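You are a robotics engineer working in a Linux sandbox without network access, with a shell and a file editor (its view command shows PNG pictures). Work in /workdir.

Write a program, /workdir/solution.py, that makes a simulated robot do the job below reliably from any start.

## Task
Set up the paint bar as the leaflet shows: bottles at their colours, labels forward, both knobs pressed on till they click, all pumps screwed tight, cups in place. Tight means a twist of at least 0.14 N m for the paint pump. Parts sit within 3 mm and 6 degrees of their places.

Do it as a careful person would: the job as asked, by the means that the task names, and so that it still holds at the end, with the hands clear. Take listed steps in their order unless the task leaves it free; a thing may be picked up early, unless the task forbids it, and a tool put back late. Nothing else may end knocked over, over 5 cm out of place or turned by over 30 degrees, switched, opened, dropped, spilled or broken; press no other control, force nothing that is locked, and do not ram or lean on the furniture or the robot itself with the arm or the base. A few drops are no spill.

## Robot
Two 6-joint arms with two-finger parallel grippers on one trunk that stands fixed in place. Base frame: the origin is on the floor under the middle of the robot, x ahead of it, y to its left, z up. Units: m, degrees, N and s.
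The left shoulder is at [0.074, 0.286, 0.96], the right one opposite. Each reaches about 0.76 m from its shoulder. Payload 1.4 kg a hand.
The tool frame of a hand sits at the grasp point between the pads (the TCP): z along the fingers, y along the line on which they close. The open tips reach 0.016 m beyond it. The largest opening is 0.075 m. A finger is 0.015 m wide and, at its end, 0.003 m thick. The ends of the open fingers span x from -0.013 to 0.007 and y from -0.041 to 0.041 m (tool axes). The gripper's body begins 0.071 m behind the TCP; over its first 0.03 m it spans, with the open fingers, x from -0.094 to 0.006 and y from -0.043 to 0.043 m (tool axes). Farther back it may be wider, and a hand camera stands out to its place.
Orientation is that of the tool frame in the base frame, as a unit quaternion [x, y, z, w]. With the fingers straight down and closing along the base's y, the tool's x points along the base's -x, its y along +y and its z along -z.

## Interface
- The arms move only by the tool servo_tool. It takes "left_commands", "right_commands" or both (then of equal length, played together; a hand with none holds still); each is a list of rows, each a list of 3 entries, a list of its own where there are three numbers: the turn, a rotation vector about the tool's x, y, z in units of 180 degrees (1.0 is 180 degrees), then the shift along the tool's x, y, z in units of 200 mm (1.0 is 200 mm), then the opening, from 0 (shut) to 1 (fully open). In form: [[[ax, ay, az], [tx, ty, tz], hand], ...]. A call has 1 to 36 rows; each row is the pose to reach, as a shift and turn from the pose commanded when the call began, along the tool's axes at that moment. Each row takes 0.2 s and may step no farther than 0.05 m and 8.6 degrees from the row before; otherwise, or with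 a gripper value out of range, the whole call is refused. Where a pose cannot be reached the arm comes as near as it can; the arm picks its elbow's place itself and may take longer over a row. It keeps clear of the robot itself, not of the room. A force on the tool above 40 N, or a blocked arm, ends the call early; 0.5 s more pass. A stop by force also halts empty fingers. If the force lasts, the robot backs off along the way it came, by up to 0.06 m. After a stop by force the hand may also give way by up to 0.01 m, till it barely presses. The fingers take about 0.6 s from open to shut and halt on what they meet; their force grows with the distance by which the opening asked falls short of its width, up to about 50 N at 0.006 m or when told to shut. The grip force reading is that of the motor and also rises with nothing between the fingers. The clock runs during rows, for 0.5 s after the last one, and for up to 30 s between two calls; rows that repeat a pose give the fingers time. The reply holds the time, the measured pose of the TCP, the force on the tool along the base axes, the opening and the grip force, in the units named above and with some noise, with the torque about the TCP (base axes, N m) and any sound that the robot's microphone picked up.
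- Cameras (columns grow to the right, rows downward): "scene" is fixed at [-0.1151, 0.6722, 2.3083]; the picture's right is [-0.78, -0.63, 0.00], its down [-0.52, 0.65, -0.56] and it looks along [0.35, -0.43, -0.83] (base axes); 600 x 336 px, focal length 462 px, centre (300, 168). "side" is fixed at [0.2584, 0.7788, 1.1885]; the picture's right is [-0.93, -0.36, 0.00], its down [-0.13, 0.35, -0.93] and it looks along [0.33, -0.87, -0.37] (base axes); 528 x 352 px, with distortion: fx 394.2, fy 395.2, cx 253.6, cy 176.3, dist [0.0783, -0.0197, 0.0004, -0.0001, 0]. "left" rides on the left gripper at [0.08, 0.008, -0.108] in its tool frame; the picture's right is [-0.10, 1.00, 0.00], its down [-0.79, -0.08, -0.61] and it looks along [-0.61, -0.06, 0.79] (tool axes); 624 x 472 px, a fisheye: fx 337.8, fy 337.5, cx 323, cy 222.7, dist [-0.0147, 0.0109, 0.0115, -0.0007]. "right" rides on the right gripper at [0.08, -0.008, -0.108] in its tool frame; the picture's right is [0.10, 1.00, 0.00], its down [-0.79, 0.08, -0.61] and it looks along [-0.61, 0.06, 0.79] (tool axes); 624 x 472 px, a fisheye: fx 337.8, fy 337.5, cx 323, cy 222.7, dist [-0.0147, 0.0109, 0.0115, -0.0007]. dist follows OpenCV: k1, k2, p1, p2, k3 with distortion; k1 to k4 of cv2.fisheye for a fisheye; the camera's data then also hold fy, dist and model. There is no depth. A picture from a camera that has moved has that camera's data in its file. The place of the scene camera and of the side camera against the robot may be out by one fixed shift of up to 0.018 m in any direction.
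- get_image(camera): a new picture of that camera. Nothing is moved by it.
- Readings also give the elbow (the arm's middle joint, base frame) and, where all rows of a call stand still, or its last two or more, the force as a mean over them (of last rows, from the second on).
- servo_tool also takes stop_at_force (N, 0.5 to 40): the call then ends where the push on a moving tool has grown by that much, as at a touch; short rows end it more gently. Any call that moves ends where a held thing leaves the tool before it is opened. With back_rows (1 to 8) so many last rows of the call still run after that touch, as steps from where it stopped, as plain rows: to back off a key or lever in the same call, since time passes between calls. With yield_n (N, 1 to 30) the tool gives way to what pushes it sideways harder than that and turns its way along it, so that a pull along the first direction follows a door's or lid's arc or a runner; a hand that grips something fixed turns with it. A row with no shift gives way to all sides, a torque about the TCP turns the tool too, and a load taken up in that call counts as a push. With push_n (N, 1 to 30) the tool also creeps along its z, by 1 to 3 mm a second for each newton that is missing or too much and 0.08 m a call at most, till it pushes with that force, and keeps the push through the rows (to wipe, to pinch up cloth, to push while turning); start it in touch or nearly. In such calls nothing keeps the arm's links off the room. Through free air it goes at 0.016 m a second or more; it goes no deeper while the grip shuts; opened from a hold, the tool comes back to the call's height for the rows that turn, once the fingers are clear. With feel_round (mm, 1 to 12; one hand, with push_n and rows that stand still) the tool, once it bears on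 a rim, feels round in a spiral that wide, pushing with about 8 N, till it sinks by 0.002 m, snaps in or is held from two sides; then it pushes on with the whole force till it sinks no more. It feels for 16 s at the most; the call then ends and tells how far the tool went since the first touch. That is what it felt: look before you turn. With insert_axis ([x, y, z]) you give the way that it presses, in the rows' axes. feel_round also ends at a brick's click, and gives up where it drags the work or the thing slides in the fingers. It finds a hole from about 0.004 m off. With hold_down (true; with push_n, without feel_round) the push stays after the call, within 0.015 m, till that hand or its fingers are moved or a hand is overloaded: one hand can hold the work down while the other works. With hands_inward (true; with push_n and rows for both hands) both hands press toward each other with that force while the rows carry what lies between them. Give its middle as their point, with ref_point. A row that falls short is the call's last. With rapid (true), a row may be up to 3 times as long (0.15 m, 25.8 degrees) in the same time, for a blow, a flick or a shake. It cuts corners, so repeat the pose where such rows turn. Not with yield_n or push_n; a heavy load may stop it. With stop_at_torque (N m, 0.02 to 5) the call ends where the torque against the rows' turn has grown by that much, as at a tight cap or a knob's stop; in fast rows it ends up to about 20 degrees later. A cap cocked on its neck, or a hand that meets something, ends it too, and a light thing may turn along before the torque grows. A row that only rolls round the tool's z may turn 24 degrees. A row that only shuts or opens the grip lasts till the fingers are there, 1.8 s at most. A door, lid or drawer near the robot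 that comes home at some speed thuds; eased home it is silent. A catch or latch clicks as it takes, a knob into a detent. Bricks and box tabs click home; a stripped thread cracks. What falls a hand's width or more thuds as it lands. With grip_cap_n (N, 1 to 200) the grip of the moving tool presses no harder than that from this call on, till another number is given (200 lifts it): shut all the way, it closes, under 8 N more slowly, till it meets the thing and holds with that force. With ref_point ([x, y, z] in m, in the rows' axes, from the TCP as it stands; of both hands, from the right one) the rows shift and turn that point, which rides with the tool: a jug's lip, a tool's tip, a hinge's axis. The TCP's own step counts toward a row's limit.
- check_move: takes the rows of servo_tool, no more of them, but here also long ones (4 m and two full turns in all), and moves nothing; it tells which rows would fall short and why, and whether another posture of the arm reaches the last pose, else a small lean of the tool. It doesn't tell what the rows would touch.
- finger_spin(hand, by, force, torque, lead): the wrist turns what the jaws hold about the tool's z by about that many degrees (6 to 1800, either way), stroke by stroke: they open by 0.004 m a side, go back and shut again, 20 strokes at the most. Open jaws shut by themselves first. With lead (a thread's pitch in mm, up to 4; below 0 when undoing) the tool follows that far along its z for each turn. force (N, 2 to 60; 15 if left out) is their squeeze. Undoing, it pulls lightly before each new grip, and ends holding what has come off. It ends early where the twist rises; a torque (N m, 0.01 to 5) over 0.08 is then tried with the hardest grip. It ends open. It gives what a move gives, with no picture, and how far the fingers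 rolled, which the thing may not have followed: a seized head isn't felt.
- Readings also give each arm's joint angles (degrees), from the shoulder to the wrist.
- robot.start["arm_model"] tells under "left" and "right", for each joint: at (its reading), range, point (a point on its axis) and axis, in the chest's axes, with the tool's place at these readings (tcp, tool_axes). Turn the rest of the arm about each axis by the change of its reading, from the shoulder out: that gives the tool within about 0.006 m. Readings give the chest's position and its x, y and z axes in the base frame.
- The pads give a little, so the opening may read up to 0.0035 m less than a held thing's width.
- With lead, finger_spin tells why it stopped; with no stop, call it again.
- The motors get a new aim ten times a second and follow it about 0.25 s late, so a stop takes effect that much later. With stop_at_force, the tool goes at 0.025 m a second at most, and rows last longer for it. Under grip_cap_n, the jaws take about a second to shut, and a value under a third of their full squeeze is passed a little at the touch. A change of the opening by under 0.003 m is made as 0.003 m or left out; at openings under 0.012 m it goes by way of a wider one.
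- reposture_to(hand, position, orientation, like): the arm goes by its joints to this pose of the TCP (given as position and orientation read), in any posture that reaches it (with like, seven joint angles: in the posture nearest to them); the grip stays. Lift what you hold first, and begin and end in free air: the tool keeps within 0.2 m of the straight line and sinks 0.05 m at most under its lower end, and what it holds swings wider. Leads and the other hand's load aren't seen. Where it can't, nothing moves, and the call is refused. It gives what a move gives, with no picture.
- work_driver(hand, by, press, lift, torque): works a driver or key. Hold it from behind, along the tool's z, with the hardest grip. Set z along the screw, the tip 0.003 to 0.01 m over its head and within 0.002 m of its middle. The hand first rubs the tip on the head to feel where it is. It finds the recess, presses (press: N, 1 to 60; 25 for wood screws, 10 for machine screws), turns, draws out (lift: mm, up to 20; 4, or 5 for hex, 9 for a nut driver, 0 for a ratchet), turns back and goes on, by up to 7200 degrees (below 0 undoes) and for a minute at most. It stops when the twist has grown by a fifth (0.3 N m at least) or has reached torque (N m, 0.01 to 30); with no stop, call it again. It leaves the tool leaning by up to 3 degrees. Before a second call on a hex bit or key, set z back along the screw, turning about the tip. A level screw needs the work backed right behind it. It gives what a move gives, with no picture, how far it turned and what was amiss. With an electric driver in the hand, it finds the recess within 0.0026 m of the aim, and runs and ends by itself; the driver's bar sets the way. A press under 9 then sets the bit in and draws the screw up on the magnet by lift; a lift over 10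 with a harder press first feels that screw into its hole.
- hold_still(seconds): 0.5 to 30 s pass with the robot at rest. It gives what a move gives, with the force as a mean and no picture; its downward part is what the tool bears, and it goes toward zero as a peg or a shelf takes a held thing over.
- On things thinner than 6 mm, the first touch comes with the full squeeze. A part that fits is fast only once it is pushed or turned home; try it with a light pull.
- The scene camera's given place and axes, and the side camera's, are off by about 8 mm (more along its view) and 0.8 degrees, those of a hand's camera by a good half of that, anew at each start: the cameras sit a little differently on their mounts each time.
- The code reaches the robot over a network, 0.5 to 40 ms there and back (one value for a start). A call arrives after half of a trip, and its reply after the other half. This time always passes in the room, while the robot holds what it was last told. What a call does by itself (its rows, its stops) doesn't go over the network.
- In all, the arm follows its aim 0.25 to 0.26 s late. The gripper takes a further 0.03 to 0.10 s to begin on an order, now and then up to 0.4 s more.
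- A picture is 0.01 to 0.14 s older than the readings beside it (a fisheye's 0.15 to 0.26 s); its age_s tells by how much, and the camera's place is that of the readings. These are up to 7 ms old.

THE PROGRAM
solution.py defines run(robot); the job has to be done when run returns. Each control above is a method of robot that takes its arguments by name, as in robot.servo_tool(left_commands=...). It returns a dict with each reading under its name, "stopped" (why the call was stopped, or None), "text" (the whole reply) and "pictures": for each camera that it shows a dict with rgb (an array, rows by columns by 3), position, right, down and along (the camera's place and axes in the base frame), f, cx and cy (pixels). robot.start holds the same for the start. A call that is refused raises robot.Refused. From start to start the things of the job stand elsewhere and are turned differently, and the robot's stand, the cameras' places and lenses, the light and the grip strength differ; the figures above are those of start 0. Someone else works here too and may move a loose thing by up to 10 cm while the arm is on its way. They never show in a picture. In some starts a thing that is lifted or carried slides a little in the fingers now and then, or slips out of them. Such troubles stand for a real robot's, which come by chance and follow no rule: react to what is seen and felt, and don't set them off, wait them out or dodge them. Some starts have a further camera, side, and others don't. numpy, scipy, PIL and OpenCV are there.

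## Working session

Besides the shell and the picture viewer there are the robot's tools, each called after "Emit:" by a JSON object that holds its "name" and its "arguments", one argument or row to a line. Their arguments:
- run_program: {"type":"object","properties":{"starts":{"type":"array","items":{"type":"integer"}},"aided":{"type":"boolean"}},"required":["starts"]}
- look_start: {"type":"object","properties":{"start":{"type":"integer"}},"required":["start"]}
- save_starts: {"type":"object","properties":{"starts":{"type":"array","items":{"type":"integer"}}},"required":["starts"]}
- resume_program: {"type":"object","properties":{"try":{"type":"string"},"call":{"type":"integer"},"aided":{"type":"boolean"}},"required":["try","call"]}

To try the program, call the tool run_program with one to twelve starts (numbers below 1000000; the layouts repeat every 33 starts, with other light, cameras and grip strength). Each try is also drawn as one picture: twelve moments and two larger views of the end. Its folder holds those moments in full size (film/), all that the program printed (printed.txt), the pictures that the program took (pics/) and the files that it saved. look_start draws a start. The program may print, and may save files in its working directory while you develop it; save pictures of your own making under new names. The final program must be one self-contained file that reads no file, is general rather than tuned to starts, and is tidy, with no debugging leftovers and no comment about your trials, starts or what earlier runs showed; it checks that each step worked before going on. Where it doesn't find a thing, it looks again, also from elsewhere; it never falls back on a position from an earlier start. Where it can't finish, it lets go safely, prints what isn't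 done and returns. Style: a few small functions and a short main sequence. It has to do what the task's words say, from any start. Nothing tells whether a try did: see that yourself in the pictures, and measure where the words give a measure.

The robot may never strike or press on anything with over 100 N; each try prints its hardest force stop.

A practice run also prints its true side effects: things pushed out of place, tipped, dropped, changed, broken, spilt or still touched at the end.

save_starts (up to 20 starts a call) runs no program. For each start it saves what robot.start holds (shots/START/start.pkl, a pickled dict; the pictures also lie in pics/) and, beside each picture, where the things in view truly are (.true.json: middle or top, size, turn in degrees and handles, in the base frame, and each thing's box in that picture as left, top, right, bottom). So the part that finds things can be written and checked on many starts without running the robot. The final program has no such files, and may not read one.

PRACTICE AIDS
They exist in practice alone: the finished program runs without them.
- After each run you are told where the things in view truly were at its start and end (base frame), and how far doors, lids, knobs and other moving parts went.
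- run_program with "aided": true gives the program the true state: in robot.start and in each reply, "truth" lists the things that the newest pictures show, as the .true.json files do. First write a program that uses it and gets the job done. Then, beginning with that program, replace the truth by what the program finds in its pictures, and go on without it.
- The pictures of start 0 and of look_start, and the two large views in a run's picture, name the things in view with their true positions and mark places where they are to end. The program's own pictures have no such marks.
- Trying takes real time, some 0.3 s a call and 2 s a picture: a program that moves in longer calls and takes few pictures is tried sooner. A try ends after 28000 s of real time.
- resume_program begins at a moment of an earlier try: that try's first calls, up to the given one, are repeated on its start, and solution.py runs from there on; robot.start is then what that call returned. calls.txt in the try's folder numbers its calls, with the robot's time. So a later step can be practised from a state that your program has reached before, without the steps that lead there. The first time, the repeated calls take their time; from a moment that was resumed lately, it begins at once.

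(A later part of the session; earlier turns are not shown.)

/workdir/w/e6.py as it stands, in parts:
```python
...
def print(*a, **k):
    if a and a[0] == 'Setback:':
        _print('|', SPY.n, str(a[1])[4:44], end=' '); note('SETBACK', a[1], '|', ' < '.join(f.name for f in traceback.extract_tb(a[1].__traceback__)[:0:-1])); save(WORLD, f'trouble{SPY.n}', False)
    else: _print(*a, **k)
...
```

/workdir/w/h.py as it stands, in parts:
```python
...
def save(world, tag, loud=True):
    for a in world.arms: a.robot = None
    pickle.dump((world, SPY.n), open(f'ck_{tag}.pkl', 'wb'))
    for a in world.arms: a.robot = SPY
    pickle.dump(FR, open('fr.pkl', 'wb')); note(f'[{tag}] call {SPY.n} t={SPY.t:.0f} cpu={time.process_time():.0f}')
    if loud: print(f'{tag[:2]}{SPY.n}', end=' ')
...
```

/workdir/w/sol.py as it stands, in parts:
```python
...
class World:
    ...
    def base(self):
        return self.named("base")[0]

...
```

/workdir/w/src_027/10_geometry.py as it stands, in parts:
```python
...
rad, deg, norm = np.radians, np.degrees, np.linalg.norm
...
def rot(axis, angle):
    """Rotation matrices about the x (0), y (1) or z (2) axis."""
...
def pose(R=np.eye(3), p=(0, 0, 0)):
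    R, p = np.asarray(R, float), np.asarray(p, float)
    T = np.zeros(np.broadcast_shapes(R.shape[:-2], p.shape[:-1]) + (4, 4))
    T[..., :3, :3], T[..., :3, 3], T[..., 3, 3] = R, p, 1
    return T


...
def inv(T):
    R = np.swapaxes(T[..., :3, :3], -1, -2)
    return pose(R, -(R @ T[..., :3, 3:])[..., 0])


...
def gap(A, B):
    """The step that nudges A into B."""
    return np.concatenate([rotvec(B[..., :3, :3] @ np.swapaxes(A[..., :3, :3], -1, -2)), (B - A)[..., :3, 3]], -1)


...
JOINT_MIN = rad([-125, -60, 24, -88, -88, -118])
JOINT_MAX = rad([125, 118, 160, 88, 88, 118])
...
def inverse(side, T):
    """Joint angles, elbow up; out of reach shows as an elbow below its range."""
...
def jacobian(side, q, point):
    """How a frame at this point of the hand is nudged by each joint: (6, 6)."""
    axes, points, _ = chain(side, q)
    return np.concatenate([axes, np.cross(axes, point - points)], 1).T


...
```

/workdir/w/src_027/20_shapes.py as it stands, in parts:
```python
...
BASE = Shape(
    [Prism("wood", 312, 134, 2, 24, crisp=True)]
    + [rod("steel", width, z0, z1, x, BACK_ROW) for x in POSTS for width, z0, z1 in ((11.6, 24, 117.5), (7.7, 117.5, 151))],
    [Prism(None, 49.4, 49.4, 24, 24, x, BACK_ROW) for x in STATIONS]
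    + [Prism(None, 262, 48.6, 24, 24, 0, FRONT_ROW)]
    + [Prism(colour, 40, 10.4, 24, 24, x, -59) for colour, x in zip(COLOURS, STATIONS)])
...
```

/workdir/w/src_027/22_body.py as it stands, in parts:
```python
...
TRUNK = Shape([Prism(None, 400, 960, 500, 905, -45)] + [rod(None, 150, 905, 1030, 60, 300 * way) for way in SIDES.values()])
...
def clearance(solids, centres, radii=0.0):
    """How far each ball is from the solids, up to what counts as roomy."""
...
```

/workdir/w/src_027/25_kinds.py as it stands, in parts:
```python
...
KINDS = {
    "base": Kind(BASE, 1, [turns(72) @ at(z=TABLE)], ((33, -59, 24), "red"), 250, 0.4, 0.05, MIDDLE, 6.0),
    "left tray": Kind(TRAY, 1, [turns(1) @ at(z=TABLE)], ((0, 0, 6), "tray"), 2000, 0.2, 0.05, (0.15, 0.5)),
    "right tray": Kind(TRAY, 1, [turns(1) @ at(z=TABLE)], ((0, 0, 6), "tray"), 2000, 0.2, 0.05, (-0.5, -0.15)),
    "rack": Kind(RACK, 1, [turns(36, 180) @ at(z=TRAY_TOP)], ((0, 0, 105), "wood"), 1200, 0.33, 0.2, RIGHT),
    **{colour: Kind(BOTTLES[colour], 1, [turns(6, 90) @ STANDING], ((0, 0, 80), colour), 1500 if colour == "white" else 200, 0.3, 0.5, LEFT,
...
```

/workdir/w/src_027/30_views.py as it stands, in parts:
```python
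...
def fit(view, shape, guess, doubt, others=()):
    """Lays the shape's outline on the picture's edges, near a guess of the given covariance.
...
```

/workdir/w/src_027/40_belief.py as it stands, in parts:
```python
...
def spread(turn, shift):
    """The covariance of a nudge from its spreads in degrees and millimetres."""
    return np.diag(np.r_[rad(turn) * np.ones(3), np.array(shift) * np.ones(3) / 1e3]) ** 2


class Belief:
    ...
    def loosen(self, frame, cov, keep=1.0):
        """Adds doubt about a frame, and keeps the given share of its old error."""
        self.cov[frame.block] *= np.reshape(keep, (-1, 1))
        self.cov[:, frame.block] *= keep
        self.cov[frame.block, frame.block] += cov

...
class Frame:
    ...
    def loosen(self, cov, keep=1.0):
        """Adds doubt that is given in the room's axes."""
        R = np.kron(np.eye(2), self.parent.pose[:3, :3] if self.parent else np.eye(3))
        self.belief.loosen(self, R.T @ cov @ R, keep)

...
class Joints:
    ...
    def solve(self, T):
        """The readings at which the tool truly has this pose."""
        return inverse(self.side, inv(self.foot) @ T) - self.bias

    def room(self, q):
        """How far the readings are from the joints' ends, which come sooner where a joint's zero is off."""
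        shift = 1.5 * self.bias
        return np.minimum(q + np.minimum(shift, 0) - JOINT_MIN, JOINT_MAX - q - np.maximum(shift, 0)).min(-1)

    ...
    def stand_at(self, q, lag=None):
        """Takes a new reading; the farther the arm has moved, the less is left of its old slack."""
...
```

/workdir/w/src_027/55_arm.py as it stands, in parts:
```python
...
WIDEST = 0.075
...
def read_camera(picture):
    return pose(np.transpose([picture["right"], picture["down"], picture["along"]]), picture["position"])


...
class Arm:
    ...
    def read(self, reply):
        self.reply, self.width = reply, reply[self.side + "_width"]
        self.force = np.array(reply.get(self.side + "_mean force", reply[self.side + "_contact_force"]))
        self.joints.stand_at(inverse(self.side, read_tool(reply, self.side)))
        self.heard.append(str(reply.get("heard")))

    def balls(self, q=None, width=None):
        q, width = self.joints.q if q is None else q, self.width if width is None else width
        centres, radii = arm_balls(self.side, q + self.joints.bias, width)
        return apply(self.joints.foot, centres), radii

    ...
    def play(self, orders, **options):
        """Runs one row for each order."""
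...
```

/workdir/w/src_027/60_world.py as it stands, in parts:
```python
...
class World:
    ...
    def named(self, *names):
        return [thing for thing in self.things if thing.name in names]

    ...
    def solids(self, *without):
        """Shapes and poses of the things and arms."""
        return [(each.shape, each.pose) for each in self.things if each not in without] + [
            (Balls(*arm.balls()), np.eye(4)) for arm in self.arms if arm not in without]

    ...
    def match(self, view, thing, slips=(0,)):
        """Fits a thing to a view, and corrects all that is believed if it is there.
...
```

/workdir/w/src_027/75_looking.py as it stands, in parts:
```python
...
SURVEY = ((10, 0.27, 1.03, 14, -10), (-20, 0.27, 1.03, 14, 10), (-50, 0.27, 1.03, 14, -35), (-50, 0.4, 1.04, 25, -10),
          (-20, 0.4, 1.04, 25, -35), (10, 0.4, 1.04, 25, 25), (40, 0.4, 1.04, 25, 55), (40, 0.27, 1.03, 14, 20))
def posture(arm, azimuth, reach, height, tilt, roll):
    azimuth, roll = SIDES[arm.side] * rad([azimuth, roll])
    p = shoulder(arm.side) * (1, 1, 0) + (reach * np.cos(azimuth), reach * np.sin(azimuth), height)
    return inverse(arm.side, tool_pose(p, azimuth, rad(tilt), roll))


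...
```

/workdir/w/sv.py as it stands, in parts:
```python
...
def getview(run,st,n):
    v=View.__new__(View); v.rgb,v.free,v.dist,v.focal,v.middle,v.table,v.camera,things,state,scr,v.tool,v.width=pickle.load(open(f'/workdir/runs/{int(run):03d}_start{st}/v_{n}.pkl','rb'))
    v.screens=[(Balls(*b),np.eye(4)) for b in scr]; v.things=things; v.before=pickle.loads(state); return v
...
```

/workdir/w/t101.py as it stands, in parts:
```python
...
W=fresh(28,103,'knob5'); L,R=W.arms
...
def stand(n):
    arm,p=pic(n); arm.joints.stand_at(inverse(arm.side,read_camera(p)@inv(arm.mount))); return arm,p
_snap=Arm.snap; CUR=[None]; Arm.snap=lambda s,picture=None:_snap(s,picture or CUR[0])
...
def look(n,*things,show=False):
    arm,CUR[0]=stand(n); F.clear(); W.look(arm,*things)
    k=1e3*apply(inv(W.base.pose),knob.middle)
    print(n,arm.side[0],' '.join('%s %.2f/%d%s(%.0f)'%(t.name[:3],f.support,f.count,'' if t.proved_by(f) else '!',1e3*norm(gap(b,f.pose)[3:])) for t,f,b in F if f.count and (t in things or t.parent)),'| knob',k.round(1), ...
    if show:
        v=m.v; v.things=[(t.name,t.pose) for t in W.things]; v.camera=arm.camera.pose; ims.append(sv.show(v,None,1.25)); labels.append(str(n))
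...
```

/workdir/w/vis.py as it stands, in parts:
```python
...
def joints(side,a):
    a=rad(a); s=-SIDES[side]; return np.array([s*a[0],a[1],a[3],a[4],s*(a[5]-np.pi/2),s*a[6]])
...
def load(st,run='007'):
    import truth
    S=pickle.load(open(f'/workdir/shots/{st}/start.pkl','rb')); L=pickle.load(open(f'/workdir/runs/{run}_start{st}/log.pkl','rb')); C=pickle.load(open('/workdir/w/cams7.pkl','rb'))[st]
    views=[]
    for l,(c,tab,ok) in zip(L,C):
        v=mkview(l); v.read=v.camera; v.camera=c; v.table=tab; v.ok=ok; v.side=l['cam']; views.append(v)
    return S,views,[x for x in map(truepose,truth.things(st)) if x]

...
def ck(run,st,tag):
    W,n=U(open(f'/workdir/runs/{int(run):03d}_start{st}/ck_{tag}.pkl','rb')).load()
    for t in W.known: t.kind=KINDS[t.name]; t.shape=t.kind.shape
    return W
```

View /workdir/w/a.png

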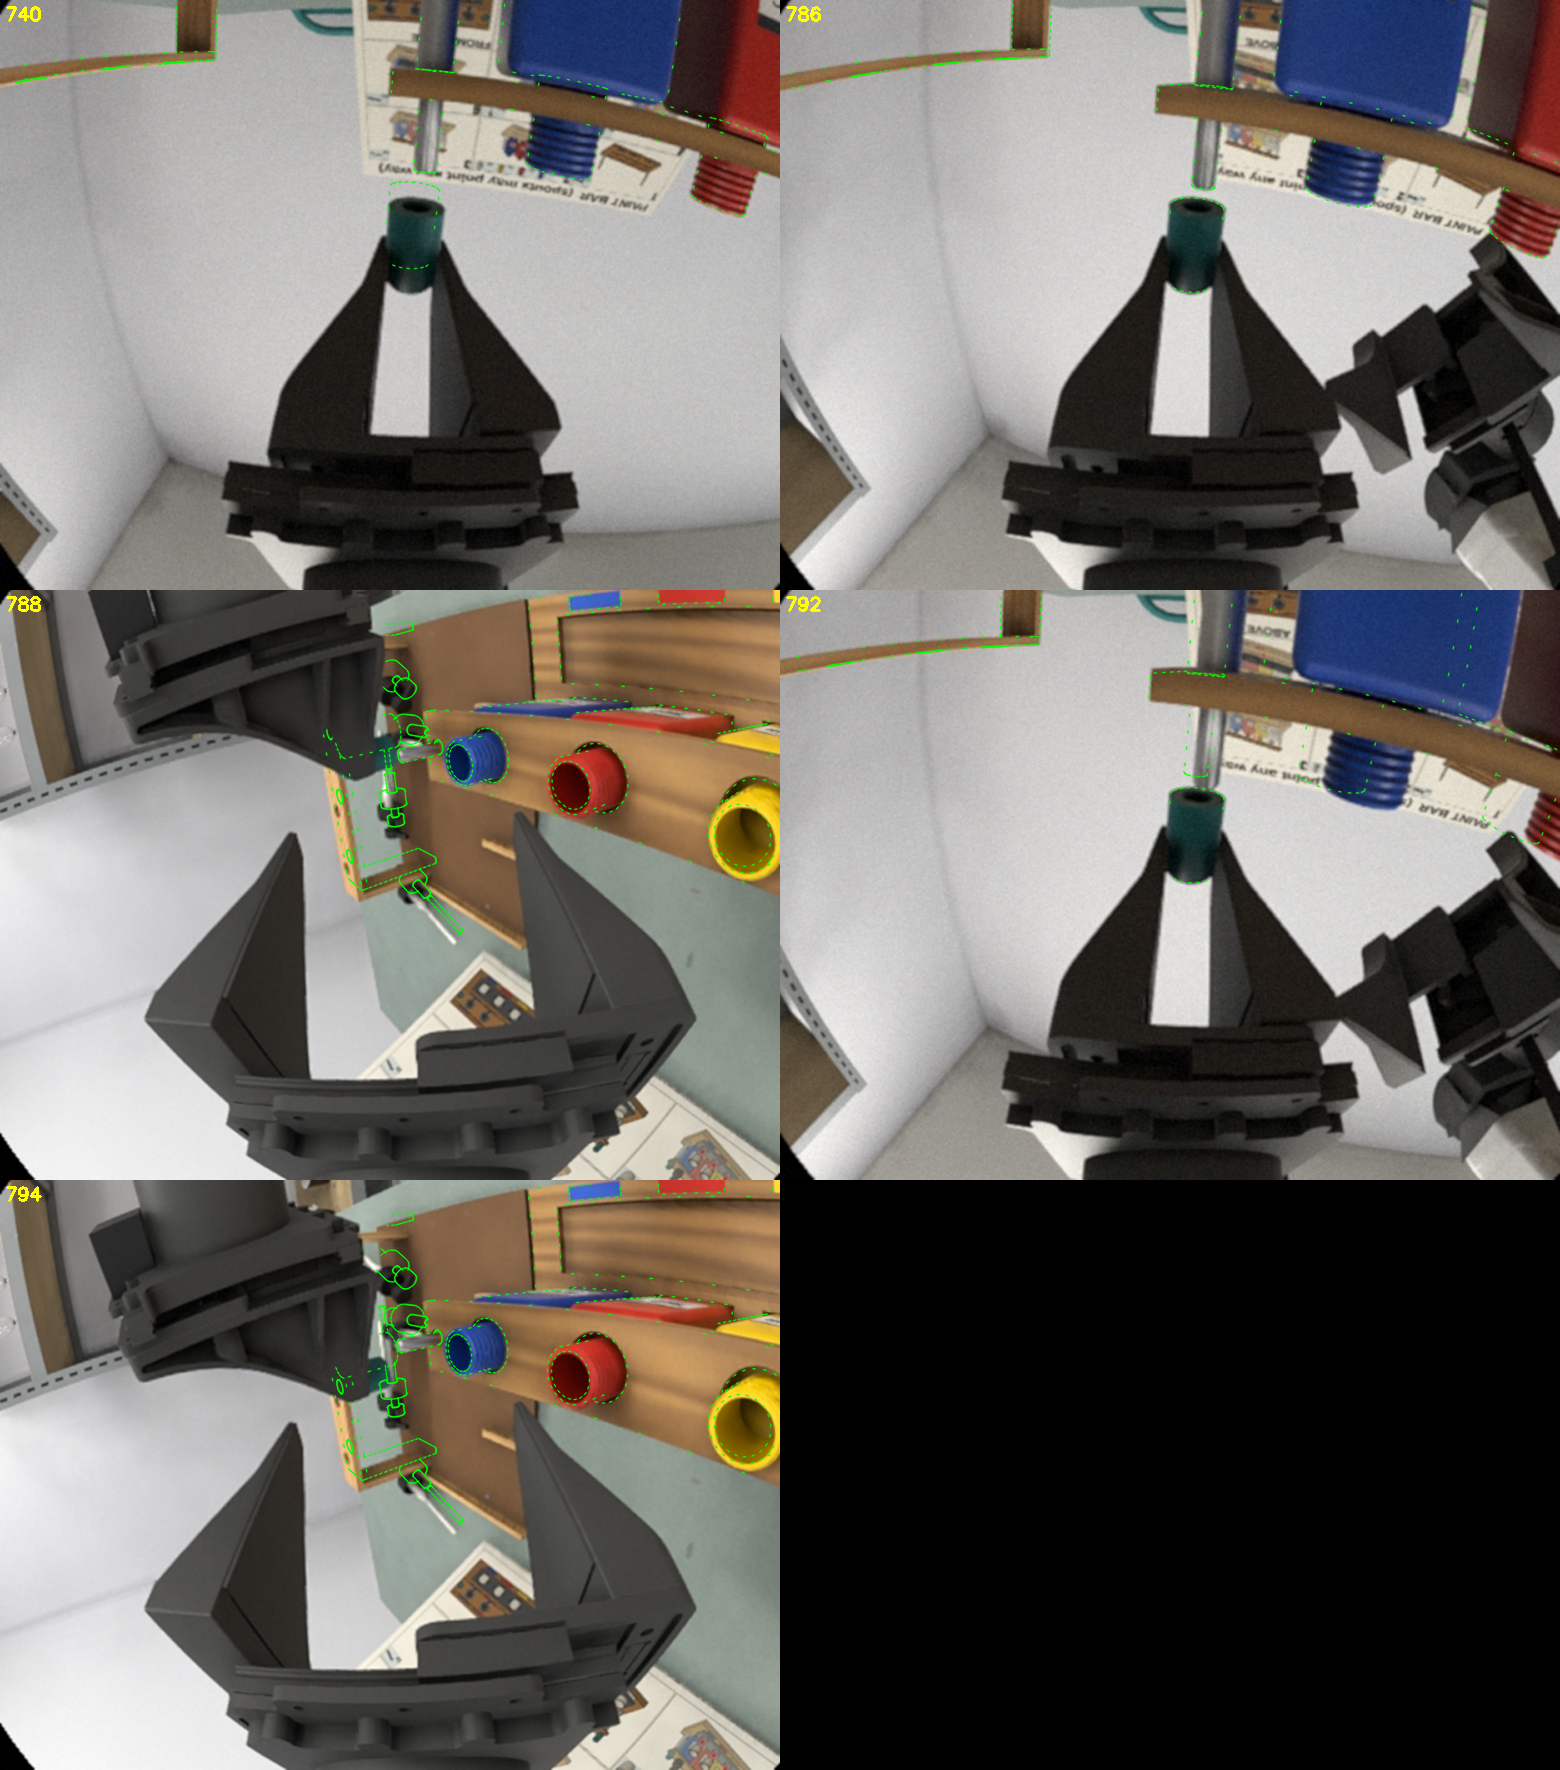

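```bash
cd /workdir/w; cat >> t101.py <<'EOF'
for n in (788,794,890,914,754):
    arm,p=stand(n); print(n,deg(arm.joints.q).round(1),'room %.1f'%deg(arm.joints.room(arm.joints.q)),'bias',deg(arm.joints.bias).round(1),1e3*arm.pose[:3,3],arm.pose[:3,2].round(2), 'clear', [(t.name,round(1e3*clearance([(t.shape,t.pose)],*arm.balls()).min())) for t in W.things if clearance([(t.shape,t.pose)],*arm.balls()).min()<0.05], round(1e3*clearance([(TRUNK,np.eye(4))],*arm.balls()).min()))
print(deg(JOINT_MIN),deg(JOINT_MAX))
EOF
python t101.py | tail -6; sed -n 75,151p ../src/10_geometry.py; cat ../src/22_body.py
```

```text
788 [-24.6  59.3  39.6  56.7  56.6 -24.6] room 15.6 bias [ 0.4  0.5  0.5  7.7  0.8 -0.8] [477.7  -32.   950.97] [-0.2  -0.83 -0.53] clear [('base', 40), ('left tray', 40), ('right tray', 40), ('rack', 40), ('blue', 40), ('red', 21), ('yellow', 39), ('white', 40), ('plate', 39), ('rail', 40), ('leaflet', 40), ('cup', 40), ('cup', 40), ('cup', 40), ('cup', 40), ('knob', 40), ('knob', 40), ('pump', 40), ('pump', 40), ('pump', 40), ('pump', 40)] 40
794 [-24.6  59.3  39.7  56.7  56.5 -24.6] room 15.7 bias [ 0.4  0.5  0.5  7.7  0.8 -0.8] [477.71 -31.99 950.82] [-0.2  -0.83 -0.53] clear [('base', 40), ('left tray', 40), ('right tray', 40), ('rack', 40), ('blue', 40), ('red', 21), ('yellow', 39), ('white', 40), ('plate', 39), ('rail', 40), ('leaflet', 40), ('cup', 40), ('cup', 40), ('cup', 40), ('cup', 40), ('knob', 40), ('knob', 40), ('pump', 40), ('pump', 40), ('pump', 40), ('pump', 40)] 40
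890 [-19.7  51.7  41.8  62.5  58.6 -16.7] room 14.0 bias [ 0.2  0.5  0.5  7.7  0.8 -0.8] [ 479.48    9.85 1004.14] [-0.14 -0.86 -0.5 ] clear [('base', 40), ('left tray', 40), ('right tray', 40), ('rack', 40), ('blue', 40), ('red', 40), ('yellow', 40), ('white', 40), ('plate', 40), ('rail', 40), ('leaflet', 40), ('cup', 40), ('cup', 40), ('cup', 40), ('cup', 40), ('knob', 40), ('knob', 40), ('pump', 40), ('pump', 40), ('pump', 40), ('pump', 40)] 40
914 [-19.7  51.8  41.7  62.5  58.6 -16.7] room 14.0 bias [ 0.2  0.5  0.5  7.7  0.8 -0.8] [ 479.68    9.74 1004.39] [-0.14 -0.86 -0.5 ] clear [('base', 40), ('left tray', 40), ('right tray', 40), ('rack', 40), ('blue', 40), ('red', 40), ('yellow', 40), ('white', 40), ('plate', 40), ('rail', 40), ('leaflet', 40), ('cup', 40), ('cup', 40), ('cup', 40), ('cup', 40), ('knob', 40), ('knob', 40), ('pump', 40), ('pump', 40), ('pump', 40), ('pump', 40)] 40
754 [ 3.2  7.4 85.5 69.5 -0.5 -6.2] room 6.9 bias [ 0.2  0.4  0.4  7.7  1.1 -0.9] [ 373.75  318.43 1018.07] [ 0.16  0.01 -0.99] clear [('base', 40), ('left tray', 40), ('right tray', 40), ('rack', 40), ('blue', 40), ('red', 40), ('yellow', 40), ('white', 40), ('plate', 40), ('rail', 40), ('leaflet', 40), ('cup', 40), ('cup', 40), ('cup', 40), ('cup', 40), ('knob', 40), ('knob', 40), ('pump', 40), ('pump', 40), ('pump', 40), ('pump', 40)] 40
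[-125.  -60.   24.  -88.  -88. -118.] [125. 118. 160.  88.  88. 118.]

def lean(T):
    return np.arccos(np.clip(T[..., 2, 2], -1, 1))


def grid(*axes):
    return [a.ravel() for a in np.meshgrid(*axes, indexing="ij")]


# ---------------------------------------------------------------- the arms' kinematics

SIDES = {"left": 1, "right": -1}
UPPER_ARM, FOREARM, ELBOW_BEND, WRIST = 0.264, 0.2522, rad(13.76), 0.0738
TCP_FROM_WRIST = np.array([0.044, 0.0, 0.1664])
JOINT_MIN = rad([-125, -60, 24, -88, -88, -118])
JOINT_MAX = rad([125, 118, 160, 88, 88, 118])


def shoulder(side):
    return np.array([0.06, 0.3 * SIDES[side], 0.96])


def chain(side, q):
    """The six joints' axes, a point on each, and the tool's pose."""
    q1, q2, q3, q4, q5, q6 = np.moveaxis(np.asarray(q, float), -1, 0)
    turret = rot(2, q1)
    wrist = turret @ rot(1, q2 + q3 + q4)
    tool = wrist @ rot(0, q5) @ rot(2, q6)
    p2 = shoulder(side) + 0.02 * turret[..., 0]
    p3 = p2 + UPPER_ARM * (turret @ rot(1, q2))[..., 2]
    p4 = p3 + FOREARM * (turret @ rot(1, q2 + q3 - ELBOW_BEND))[..., 2]
    p5 = p4 + WRIST * wrist[..., 2]
    across = turret[..., 1]
    axes = np.stack([turret[..., 2], across, across, across, wrist[..., 0], tool[..., 2]], -2)
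    points = np.stack([shoulder(side) + 0 * p2, p2, p3, p4, p5, p5], -2)
    return axes, points, pose(tool, p5 + tool @ TCP_FROM_WRIST)


def forward(side, q):
    return chain(side, q)[2]


def inverse(side, T):
    """Joint angles, elbow up; out of reach shows as an elbow below its range."""
    centre = T[..., :3, 3] - T[..., :3, :3] @ TCP_FROM_WRIST - shoulder(side)
    q1 = np.arctan2(centre[..., 1], centre[..., 0])
    M = rot(2, -q1) @ T[..., :3, :3]
    pitch = (np.arctan2(M[..., 0, 2], M[..., 2, 2]) + 0.3) % (2 * np.pi) - 0.3
    out = norm(centre[..., :2], axis=-1) - 0.02 - WRIST * np.sin(pitch)
    high = centre[..., 2] - WRIST * np.cos(pitch)
    cosine = (out ** 2 + high ** 2 - UPPER_ARM ** 2 - FOREARM ** 2) / (2 * UPPER_ARM * FOREARM)
    bend = np.where(cosine < 1, np.arccos(np.clip(cosine, -1, 1)), -np.sqrt(2 * abs(cosine - 1)))
    q2 = np.arctan2(out, high) - np.arctan2(FOREARM * np.sin(bend), UPPER_ARM + FOREARM * np.cos(bend))
    q3 = bend + ELBOW_BEND
    q5 = -np.arcsin(np.clip(M[..., 1, 2], -1, 1))
    return np.stack([q1, q2, q3, pitch - q2 - q3, q5, np.arctan2(M[..., 1, 0], M[..., 1, 1])], -1)


def jacobian(side, q, point):
    """How a frame at this point of the hand is nudged by each joint: (6, 6)."""
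    axes, points, _ = chain(side, q)
    return np.concatenate([axes, np.cross(axes, point - points)], 1).T


def weight_torques(side, q):
    """About what each joint has to hold of the arm's own weight."""
    axes, points, tool = chain(side, q)
    centres = np.r_[(points[1:5] + points[2:]) / 2, [apply(tool, (-0.04, 0, -0.1))]]
    moments = np.cross(centres[:, None] - points, -9.8 * UP) * np.array([1.4, 1.0, 0.45, 0.35, 0.75])[:, None, None]
    return np.tril((moments * axes).sum(-1), 1).sum(0)


def tool_pose(p, azimuth, tilt=0.0, roll=0.0):
    """Fingers down, then tilted to point towards the azimuth, then rolled."""
    return pose(rot(2, azimuth) @ rot(1, np.pi - np.asarray(tilt)) @ rot(2, roll), p)


# ---------------------------------------------------------------- the robot's own bulk, as balls

def string_of_balls(a, b, radius, count):
    return np.c_[np.linspace(a, b, count), np.full(count, radius)] / 1e3


FINGER_BALLS = np.concatenate([
    string_of_balls((6 - radius, radius, z), (back + radius, radius, z), radius, count)
    for z, back, radius, count in ((14, -5, 2, 2), (8, -12, 2.5, 3), (1, -19, 3, 4), (-8, -28, 4, 4),
                                   (-19, -39, 6.5, 4), (-33, -54, 9.5, 4), (-52, -94, 13, 4))])
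HAND_BALLS = np.concatenate(
    [string_of_balls((-12, y, -76), (-76, y, -76), 21, 3) for y in (-28, 0, 28)]
    + [string_of_balls((-44, 0, -112), (-44, 0, -166), 33, 3), string_of_balls((10, 0, -108), (60, 0, -122), 18, 3),
       string_of_balls((84, -8, -118), (84, 8, -118), 20, 2)])
OUTERMOST = [1, 24, 26, 49, -1, -2]


def hand_balls(width):
    """Centres in the tool frame, and radii."""
    finger = FINGER_BALLS + np.multiply.outer(width, (0, 0.5, 0, 0))[..., None, :]
    body = np.broadcast_to(HAND_BALLS, finger.shape[:-2] + HAND_BALLS.shape)
    return np.concatenate([finger, finger * (1, -1, 1, 1), body], -2)


def arm_balls(side, q, width):
    """Centres of the balls of the hand and the arm at these joint angles, and their radii."""
    axes, points, tool = chain(side, q)
    hand = hand_balls(width)
    elbow, wrist, centre = points[..., 2, :], points[..., 3, :], points[..., 4, :]
    links = [(centre - share * axes[..., 4, :], 0.034) for share in (0.035, 0.065)] + [((wrist + centre) / 2, 0.04)]
    links += [(wrist + share * (elbow - wrist), 0.045) for share in np.linspace(0, 1, 6)]
    links += [(elbow + share * (points[..., 1, :] - elbow), 0.05) for share in (0.14, 0.28)]
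    centres = np.concatenate([apply(tool, hand[..., :3]), np.stack([link[0] for link in links], -2)], -2)
    return centres, np.r_[hand_balls(0)[:, 3], [link[1] for link in links]]


class Balls:
    """An arm as something that is in the way or hides things."""

    def __init__(self, centres, radii):
        self.centres, self.radii = centres, radii
        low, high = (centres - radii[:, None]).min(0), (centres + radii[:, None]).max(0)
        self.centre, self.half = (low + high) / 2, (high - low) / 2

    def distance(self, points):
        return (cdist(points, self.centres) - self.radii).min(-1)

    def hides(self, eye, points):
        rays, centres = points - eye, self.centres - eye
        along = np.clip(rays @ centres.T / (rays ** 2).sum(1)[:, None], 0, 1)
        return (norm(along[..., None] * rays[:, None] - centres, axis=-1) < self.radii + 0.001).any(1)


TRUNK = Shape([Prism(None, 400, 960, 500, 905, -45)] + [rod(None, 150, 905, 1030, 60, 300 * way) for way in SIDES.values()])
TABLE_TOP = Shape([Prism(None, 1000, 2400, -60, 0, 500)])
ROOMY = 0.04


def clearance(solids, centres, radii=0.0):
    """How far each ball is from the solids, up to what counts as roomy."""
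    flat, reach = centres.reshape(-1, 3), np.broadcast_to(radii, centres.shape[:-1]).ravel()
    free = np.full(len(flat), ROOMY)
    for shape, T in solids:
        near = np.flatnonzero(abs(flat[:, 2] - apply(T, shape.centre)[2]) < abs(T[2, :3]) @ shape.half + reach + ROOMY)
        local = apply(inv(T), flat[near])
        close = (abs(local - shape.centre) - shape.half).max(1) < reach[near] + free[near]
        if close.any():
            near = near[close]
            free[near] = np.minimum(free[near], shape.distance(local[close]) - reach[near])
    return free.reshape(centres.shape[:-1])


def unhidden(eye, points, solids):
    """Which of the points the eye sees past the solids."""
    seen = np.ones(len(points), bool)
    for shape, T in solids:
        rays, centre = points[seen] - eye, apply(T, shape.centre) - eye
        if (norm(np.cross(unit(rays), centre), axis=1) < norm(shape.half)).any():
            seen[seen] = ~shape.hides(apply(inv(T), eye), apply(inv(T), points[seen]))
    return seen
```

```bash
cd /workdir/w; ls ../runs/027_start103/film; python - <<'EOF'
import cv2,glob,numpy as np
fs=sorted(glob.glob('../runs/027_start103/film/*'))
print([ (f.split('/')[-1],cv2.imread(f).shape) for f in fs][:3])
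ims=[cv2.imread(fs[k]) for k in (8,9)]
cv2.imwrite('a.png',np.vstack([cv2.resize(i,None,fx=2,fy=2,interpolation=cv2.INTER_CUBIC) for i in ims]))
EOF
```

```text
00_0s.png
01_33s.png
02_121s.png
03_170s.png
04_238s.png
05_376s.png
06_518s.png
07_799s.png
08_939s.png
09_1098s.png
10_1349s.png
11_1515s.png
[('00_0s.png', (400, 640, 3)), ('01_33s.png', (400, 640, 3)), ('02_121s.png', (400, 640, 3))]
```

View /workdir/w/a.png

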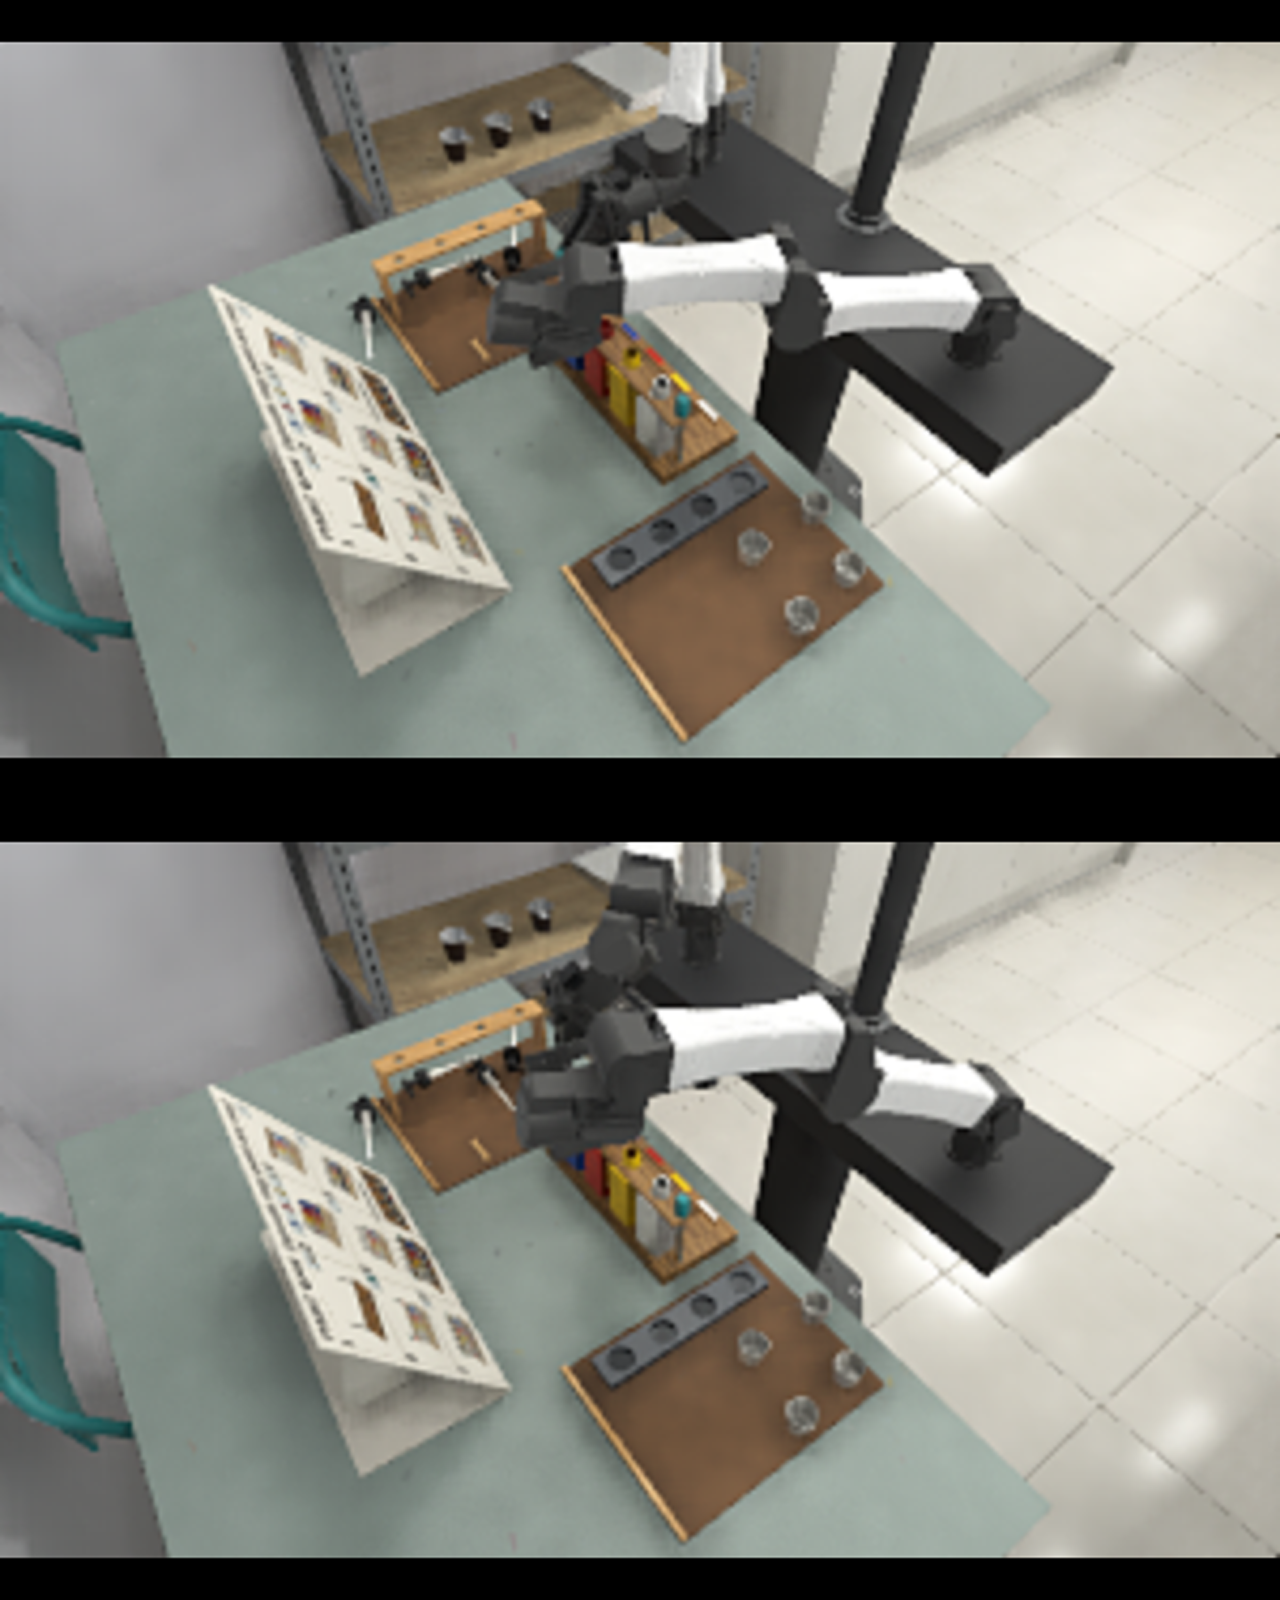

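```bash
cd /workdir/w; cat > t102.py <<'EOF'
exec(open('t101.py').read().split("knob=[k")[0])
import copy
knob=[k for k in W.named('knob') if not k.parent][0]; knob.lost=True
W.base.loosen(W.base.play(4)); L.width=0.0; look(701,W.base); look(705,W.base); L.width=WIDEST; R.width=0.02
look(740,W.base); look(746,W.base); R.joints.stand_at(posture(R,*SURVEY[-1]))
for n in (754,757,760,763,766,769,788,794,803,813,816,819,822,890,901,914,936):
    arm,p=stand(n); v=_snap(arm,p); v.screens=[]; ds=[]
    # free camera fit against base: error as a camera nudge
    T=W.base.pose; lever=np.eye(6); lever[3:,:3]=np.cross(np.eye(3),T[:3,3]-v.camera[:3,3]).T
    f=fit(v,BASE,T,lever@spread(2,8)@lever.T,W.solids(W.base,*W.arms))
    C=T@inv(f.pose)@v.camera; g=gap(v.camera,C); J=jacobian('left',arm.joints.q,v.camera[:3,3])
    print(n,deg(arm.joints.q).round(0),'%.2f/%d'%(f.support,f.count),'cam err',deg(g[:3]).round(1),(1e3*g[3:]).round(1),'as joints',deg(np.linalg.solve(J,g)).round(1))
EOF
python t102.py; grep -n "look" ../runs/028_start103/log.txt | tail -14 | cut -c1-150; grep -rn "blocked" ../runs/02[0-5]_*/log.txt | grep -v SETBACK | wc -l;  grep -rn "blocked" ../runs/02[0-5]_*/log.txt | grep -v SETBACK | sed 's/.*runs.//; s/log.txt//; s/stopped in//; s/the arm was blocked.*err/err/' | cut -c1-210 | tail -30
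```

```text
701 l bas 0.61/203(2) yel 0.64/50(3) whi 0.64/51(1) pla 0.59/136(1) kno 0.81/30(5) | knob [291.4   1.3  16.2] local [ 419.1 -270.5  756.9]
705 l bas 0.59/206(2) yel 0.52/50(1) whi 0.61/52(2) pla 0.56/135(1) kno 0.70/27(4) | knob [291.4   0.8  16.1] local [ 419.1 -270.5  756.9]
740 r bas 0.53/37(1) blu 0.43/44(1) red 0.46/32(0) pla 0.89/15(1) | knob [291.4   0.7  16. ] local [ 419.1 -270.5  756.9]
746 r bas 0.50/37(1) blu 0.46/48(1) red 0.39/36(2) pla 0.72/20(1) | knob [291.4   0.5  16. ] local [ 419.1 -270.5  756.9]
754 [ 3.  7. 86. 70. -1. -6.] 0.67/229 cam err [-0.   0.   0.2] [0.3 0.5 0.8] as joints [ 0.1  0.1 -0.3  0.2  0.  -0. ]
757 [-21.  -8. 104.  66.  -2.  26.] 0.62/143 cam err [-0.2 -0.2  0. ] [-0.3 -0.1 -1.4] as joints [ 0.  -0.2  0.4 -0.4  0.1 -0. ]
760 [-54. -11. 107.  64.   0. -12.] 0.65/260 cam err [-0.1  0.1 -0. ] [ 0.3  0.9 -0.3] as joints [ 0.2 -0.1  0.2 -0.1  0.3  0.2]
763 [-49.  14.  76.  66.   1.  -9.] 0.64/243 cam err [ 0.2  0.1 -0. ] [1.4 0.2 0.8] as joints [ 0.2  0.4 -0.6  0.5  0.1  0.2]
766 [ -5.   2.  97.  47.   4. -53.] 0.60/12 cam err [-0.2  0.3  0.1] [-0.7  0.4 -0. ] as joints [ 0.1 -0.   0.1  0.2  0.2 -0.1]
769 [18. 26. 69. 58. -1. 39.] 0.50/80 cam err [-0.1  0.3 -0.2] [ 2.6 -0.8  0.9] as joints [-0.2  0.8 -1.3  0.9  0.  -0.1]
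788 [-25.  59.  40.  57.  57. -25.] 0.55/72 cam err [ 1.   0.4 -0.7] [-13.9   3.2  -1.1] as joints [-0.5 -5.5 10.7 -3.7 -0.6  0.9]
794 [-25.  59.  40.  57.  57. -25.] 0.51/74 cam err [ 0.5  0.5 -0.7] [-13.9   4.6  -3.7] as joints [-0.3 -6.2 12.6 -5.3 -0.1  0.7]
803 [-25.  59.  40.  57.  57. -25.] 0.45/73 cam err [ 1.   0.4 -0.7] [-14.1   2.9  -1.3] as joints [-0.5 -5.6 10.8 -3.8 -0.6  0.9]
813 [ 13.   0.  94.  71.   1. -14.] 0.61/156 cam err [ 0.2 -0.   0.3] [-0.5 -0.7  1.1] as joints [-0.1 -0.2 -0.1  0.2 -0.3 -0.3]
816 [-22.   6.  90.  64.   1.  -8.] 0.66/252 cam err [-0.1 -0.2 -0.1] [-1.   0.2 -0. ] as joints [-0.1 -0.4  0.3 -0.2  0.   0. ]
819 [-54.  -0.  96.  62.   3. -41.] 0.60/287 cam err [0.1 0.3 0. ] [2.  0.1 0.3] as joints [ 0.4  0.4 -0.4  0.3  0.3  0.3]
822 [-49.  28.  56.  70.   0.   4.] 0.62/142 cam err [0.2 0.1 0.1] [0.4 0.7 1. ] as joints [ 0.1  0.2 -0.5  0.5 -0.   0.1]
890 [-20.  52.  42.  62.  59. -17.] 0.52/35 cam err [ 1.   0.2 -0.7] [-4.7  1.9  1.9] as joints [-0.2 -0.7  0.7  1.8 -0.6  1.5]
901 [-20.  52.  42.  62.  59. -17.] 0.40/39 cam err [ 0.6  0.  -0.8] [-5.8 -0.1 -4. ] as joints [-0.4 -1.8  4.  -1.1 -0.4  1. ]
914 [-20.  52.  42.  62.  59. -17.] 0.35/45 cam err [ 0.7  1.3 -0.6] [-3.3  1.2 -2.3] as joints [-0.2  0.2  0.6  1.6  0.   1. ]
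936 [-28.  20.  78.  49.   1. -16.] 0.57/44 cam err [-0.1 -0.2 -0.4] [-0.3 -0.4  0.5] as joints [-0.2 -0.1  0.  -0.1  0.2  0.2]
648:#  look 501 l bas 0.41/27!(10) kno 0.55/26(4) blu 0.05/58!(2) red 0.12/55!(1) pla 0.11/65!(2)
662:#  look 512 r bas 0.42/27!(2) kno 0.48/9!(4) blu 0.44/45(2) red 0.46/24(1) pla 0.41/18!(1)
665:#  look 514 l bas 0.43/32!(10) kno 0.43/22!(2) blu 0.07/57!(3) red 0.11/60!(1) pla 0.10/66!(0)
672:#  look 519 r bas 0.36/41!(1) kno 0.61/17(6) blu 0.40/41(1) red 0.42/39(0) pla 0.71/19(0)
675:#  look 521 l bas 0.70/82(2) kno 0.83/22(10) pla 0.48/42(2)
680:#  look 525 r bas 0.42/31!(1) kno 0.62/16(2) blu 0.42/37(1) red 0.43/24(1) pla 0.68/17(0)
683:#  look 527 l bas 0.67/79(0) kno 0.89/21(3) pla 0.56/43(1)
686:#  look 529 r bas 0.41/31!(1) kno 0.62/16(2) blu 0.45/37(0) red 0.49/24(1) pla 0.69/17(0)
689:#  look 531 l bas 0.68/79(0) kno 0.88/21(4) pla 0.57/44(1)
698:#  look 538 r bas 0.42/26!(1) blu 0.48/43(0) red 0.48/23(0) pla 0.63/17(1)
701:#  look 540 l bas 0.72/69(0) kno 0.95/21(3) pla 0.63/29(1)
707:#  look 544 l bas 0.74/69(0) kno 0.90/20(2) pla 0.60/32(1)
715:#  look 550 r bas 0.59/202(1) kno 0.76/21(2) blu 0.41/52(1) pla 0.55/124(1)
719:#  look 553 r bas 0.60/196(0) kno 0.74/28(5) blu 0.40/53(0) red 0.46/50(3) pla 0.56/122(0)
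11
023_start53/:443:367 t=475.5 servo_ l rows=7  p=[494.4 320.3 935.6] F=[-2.0, 0.7, -0.7] M=[0.02, -0.04, 0.0] w=50.0  row 7 (left hand): err=[ 3.  -0.3 16.6] 4.9 
024_start7/:1789:1401 t=2111.9 servo_ r rows=13  p=[373.1 129.  947.3] F=[-1.1, 2.1, 0.9] M=[-0.03, -0.08, -0.09] w=31.7  row 13 (right hand): err=[  7.  117.9  94.9] 31.8 
024_start7/:1826:1433 t=2146.4 servo_ r rows=16  p=[342.  120.5 903.3] F=[-0.8, -0.1, 2.9] M=[0.12, -0.21, 0.17] w=34.2  row 16 (right hand): err=[ 39.3 142.1  95.5] 36.4 
024_start7/:1907:1504 t=2226.2 servo_ r rows=8  p=[353.7  90.  915. ] F=[0.2, 0.4, 1.5] M=[0.06, -0.11, 0.04] w=35.4  row 8 (right hand): err=[ 51.  111.6 107.2] 34.1 
024_start7/:1947:1539 t=2258.7 servo_ r rows=9  p=[364.4  92.  914. ] F=[-0.5, 1.0, 2.9] M=[0.1, -0.14, 0.09] w=35.7  row 9 (right hand): err=[ 45.9 142.1 119.3] 38.6 
024_start7/:1985:1572 t=2295.4 servo_ r rows=8  p=[385.   86.8 913.1] F=[-0.5, 0.0, 0.0] M=[0.0, -0.02, -0.04] w=34.2  row 8 (right hand): err=[ 44.3 115.9 117.9] 34.1 
024_start7/:2024:1606 t=2331.0 servo_ r rows=7  p=[388.8  81.2 906.6] F=[0.1, -0.7, 3.5] M=[0.2, -0.05, -0.01] w=32.2  row 7 (right hand): err=[ 59.7 100.4  96.6] 33.0 
024_start7/:2027:1607 t=2334.2 servo_ r rows=7  p=[371.6  74.4 898.7] F=[-1.5, -0.8, 3.1] M=[0.08, -0.08, 0.02] w=32.2  row 7 (right hand): err=[68.9 96.  90.9] 32.1 
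025_start70/:86:82 t=134.1 servo_ l rows=6  p=[597.3  -6.6 822.5] F=[1.1, -1.0, -4.6] M=[-0.02, -0.15, 0.05] w=16.3  row 6 (left hand): err=[-1.4 -0.4 -0.3] 0.7 
025_start70/:246:201 t=287.8 servo_ l rows=6  p=[705.5 349.8 911.6] F=[-0.1, 0.3, -1.8] M=[-0.02, 0.01, 0.04] w=23.7  row 6 (left hand): err=[ -6.1  -0.8 -16.1] 2.7 
025_start70/:472:368 t=504.8 servo_ l rows=3  p=[ 353.8 -276.1  808.2] F=[-0.6, -0.6, 0.5] M=[0.03, 0.0, 0.01] w=16.3  row 3 (left hand): err=[ 0.  -0.1 -5. ] 0.5 
```

```bash
cd /workdir/w; cat > t103.py <<'EOF'
from rs import *
import re,os
rows=[]
for d in sorted(glob.glob('/workdir/runs/02[0-58]_start*')):
    run,st=d.split('/')[-1].split('_start')
    if not os.path.exists(d+'/ck_end.pkl'): continue
    try: W=ck(int(run),int(st),'end')
    except Exception as e: continue
    L=open(d+'/log.txt',errors='ignore').read().split('\n')
    ns=[int(l.split()[0]) for l in L if re.match(r'\d+ pic',l)]
    fs=sorted((f for f in glob.glob(d+'/pics/*.json') if int(f.split('/')[-1].split('_')[0])),key=lambda f:int(f.split('/')[-1].split('_')[0]))
    if len(ns)!=len(fs): continue
    F=dict(zip(ns,fs))
    for l in L:
        m=re.match(r'#  look (\d+) (\w) bas ([\d.]+)/(\d+)(!?)\((\d+)\)',l)
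        if m and int(m[1]) in F:
            arm=W.arms[m[2]=='r']; q=inverse(arm.side,read_camera(json.load(open(F[int(m[1])])))@inv(arm.mount))
            rid=re.findall(r'(?:whi|yel|red|blu|pla) ([\d.]+)/(\d+)',l); rid=[(float(a),int(b)) for a,b in rid]
            rs_=sum(a*b for a,b in rid)/sum(b for a,b in rid) if sum(b for a,b in rid)>60 else np.nan
            rows.append((int(run),int(st),int(m[1]),m[2]=='r',float(m[3]),int(m[4]),m[5]=='!',int(m[6]),rs_,*deg(q),*deg(arm.joints.errors[:6])))
R=np.array(rows,float); np.save('/tmp/looks.npy',R); print(R.shape)
bad=(R[:,5]>25)&((R[:,7]>=8)|(R[:,8]<0.2))
np.set_printoptions(linewidth=200,suppress=True,precision=1)
last=None
for r in R[bad]:
    key=(r[0],r[1],r[3],*np.round(r[9:15]/3))
    if key!=last: print('%d/%d c%d %s bas %.2f/%d%s(%d) rid %.2f'%(*r[:3],'lr'[int(r[3])],r[4],r[5],' !'[int(r[6])],r[7],r[8]),r[9:15].round(),r[18:21])
    last=key
EOF
python t103.py | tail -70
```

```text
(8157, 21)
20/18 c898 l bas 0.34/151!(35) rid nan [-12.  -1.  87.  66.  27. -51.] [-1.3  2.2  1.4]
20/20 c438 l bas 0.70/91 (9) rid 0.46 [-42.  54.  27.  82.  32.  95.] [-6.8  0.2  0.5]
21/29 c97 r bas 0.20/148!(10) rid 0.44 [  6.  60.  56.  69. -58.  -7.] [ 0.1 -2.2 -0.7]
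22/33 c102 r bas 0.32/105!(13) rid nan [ 15.  46.  59.  67. -40.   5.] [ 2.7 -0.   0.7]
24/86 c539 l bas 0.62/90 (9) rid 0.39 [-42.  53.  29.  81.  33.  94.] [-7.   0.3  0.7]
25/70 c475 r bas 0.55/38 (9) rid 0.52 [ 44.  14. 147. -54.  52.  18.] [-0.5 -0.7  2.7]
28/103 c227 l bas 0.08/59!(1) rid 0.18 [-39.  34.  78.  36.  15.  29.] [ 7.6  1.2 -0.9]
28/103 c496 l bas 0.16/41!(2) rid 0.09 [-26.  56.  40.  52.  56. -26.] [ 7.6  1.2 -0.9]
```

```bash
cd /workdir/w; cat > t104.py <<'EOF'
from rs import *
import re,os,sv
R=np.load('/tmp/looks.npy'); np.set_printoptions(linewidth=200,suppress=True,precision=1)
for run,st in ((20,20),(24,86),(25,70),(28,103)):
    W=ck(run,st,'end'); arm=W.arms[0]; S=R[(R[:,0]==run)&(R[:,1]==st)]; last=None; print(run,st,deg(arm.joints.errors[:12]))
    for i,r in enumerate(S):
        if r[3] or not(r[11]<52 or abs(r[13])>48) or r[5]<25: continue
        if last is not None and norm(r[9:15]-last)<8: continue
        last=r[9:15]; v=sv.getview(run,st,int(r[2])); T=[b[1] for b in v.before if b[0]=='base'][0]; now=dict(v.things)['base']
        arm.joints.stand_at(rad(r[9:15])); v.camera=arm.camera.pose
        lever=np.eye(6); lever[3:,:3]=np.cross(np.eye(3),T[:3,3]-v.camera[:3,3]).T
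        oth=[(KINDS[n].shape,X) for n,X in v.things if n!='base']+v.screens
        f=fit(v,BASE,T,lever@spread(1.5,8)@lever.T,oth); C=T@inv(f.pose)@v.camera; g=gap(v.camera,C); Z=rot(2,-rad(r[9]))
        print('  c%d'%r[2],r[9:15].round(),'%.2f/%d'%(f.support,f.count),'turret axes: rot',Z@deg(g[:3]),'pos',Z@(1e3*g[3:]))
EOF
python t104.py
```

```text
20 20 [-0.1 -0.2  0.1 -6.8  0.2  0.5  0.   0.  -0.1  0.3  0.7  0. ]
  c375 [  3. -20. 135.  34.  49.  88.] 0.59/223 turret axes: rot [ 0.1 -0.3  0. ] pos [-1.3  1.3 -0. ]
  c438 [-42.  54.  27.  82.  32.  95.] 0.75/91 turret axes: rot [ 0.2  0.3 -0.2] pos [-5.5  0.9 -3.1]
24 86 [-0.1 -0.   0.1 -7.   0.3  0.7  0.   0.  -0.   0.4  1.   0. ]
  c482 [ -0.  39.  78.  52.  58. -21.] 0.51/76 turret axes: rot [ 0.   0.1 -0.1] pos [-0.5  0.6 -0. ]
  c539 [-42.  53.  29.  81.  33.  94.] 0.68/87 turret axes: rot [-0.1  0.3 -0.2] pos [-6.1  0.4 -4.7]
25 70 [ 0.3 -0.1 -0.1  7.7  1.3 -1.   0.   0.   0.1  0.3  0.6  0. ]
  c71 [-33.  62.  50.  33. -17. -30.] 0.51/298 turret axes: rot [-0.   0.  -0.2] pos [-3.7 -0.5 -0. ]
  c628 [ -5.  20.  91.  59.  49. -91.] 0.59/108 turret axes: rot [-0.2 -0.  -0.4] pos [ 1.1 -1.  -1.7]
  c644 [ -5.  28. 107.  36.  49. -91.] 0.73/116 turret axes: rot [-0.5 -0.3  0.3] pos [-0.6  3.4 -1.3]
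  c1051 [-13.  45.  58.  63.  59.  -4.] 0.50/15 turret axes: rot [-0.1  1.2 -0.4] pos [-7.6 -1.8 -0.3]
28 103 [ 0.3  0.4 -0.7  7.6  1.2 -0.9  0.  -0.   0.2  0.3  0.8 -0. ]
  c71 [-33.  61.  52.  32. -17. -30.] 0.54/351 turret axes: rot [-0.   0.1 -0.3] pos [-2.2 -0.6 -0.6]
  c496 [-26.  56.  40.  52.  56. -26.] 0.46/41 turret axes: rot [ 0.3  0.5 -0.4] pos [-6.1 -1.6 -7.2]
```

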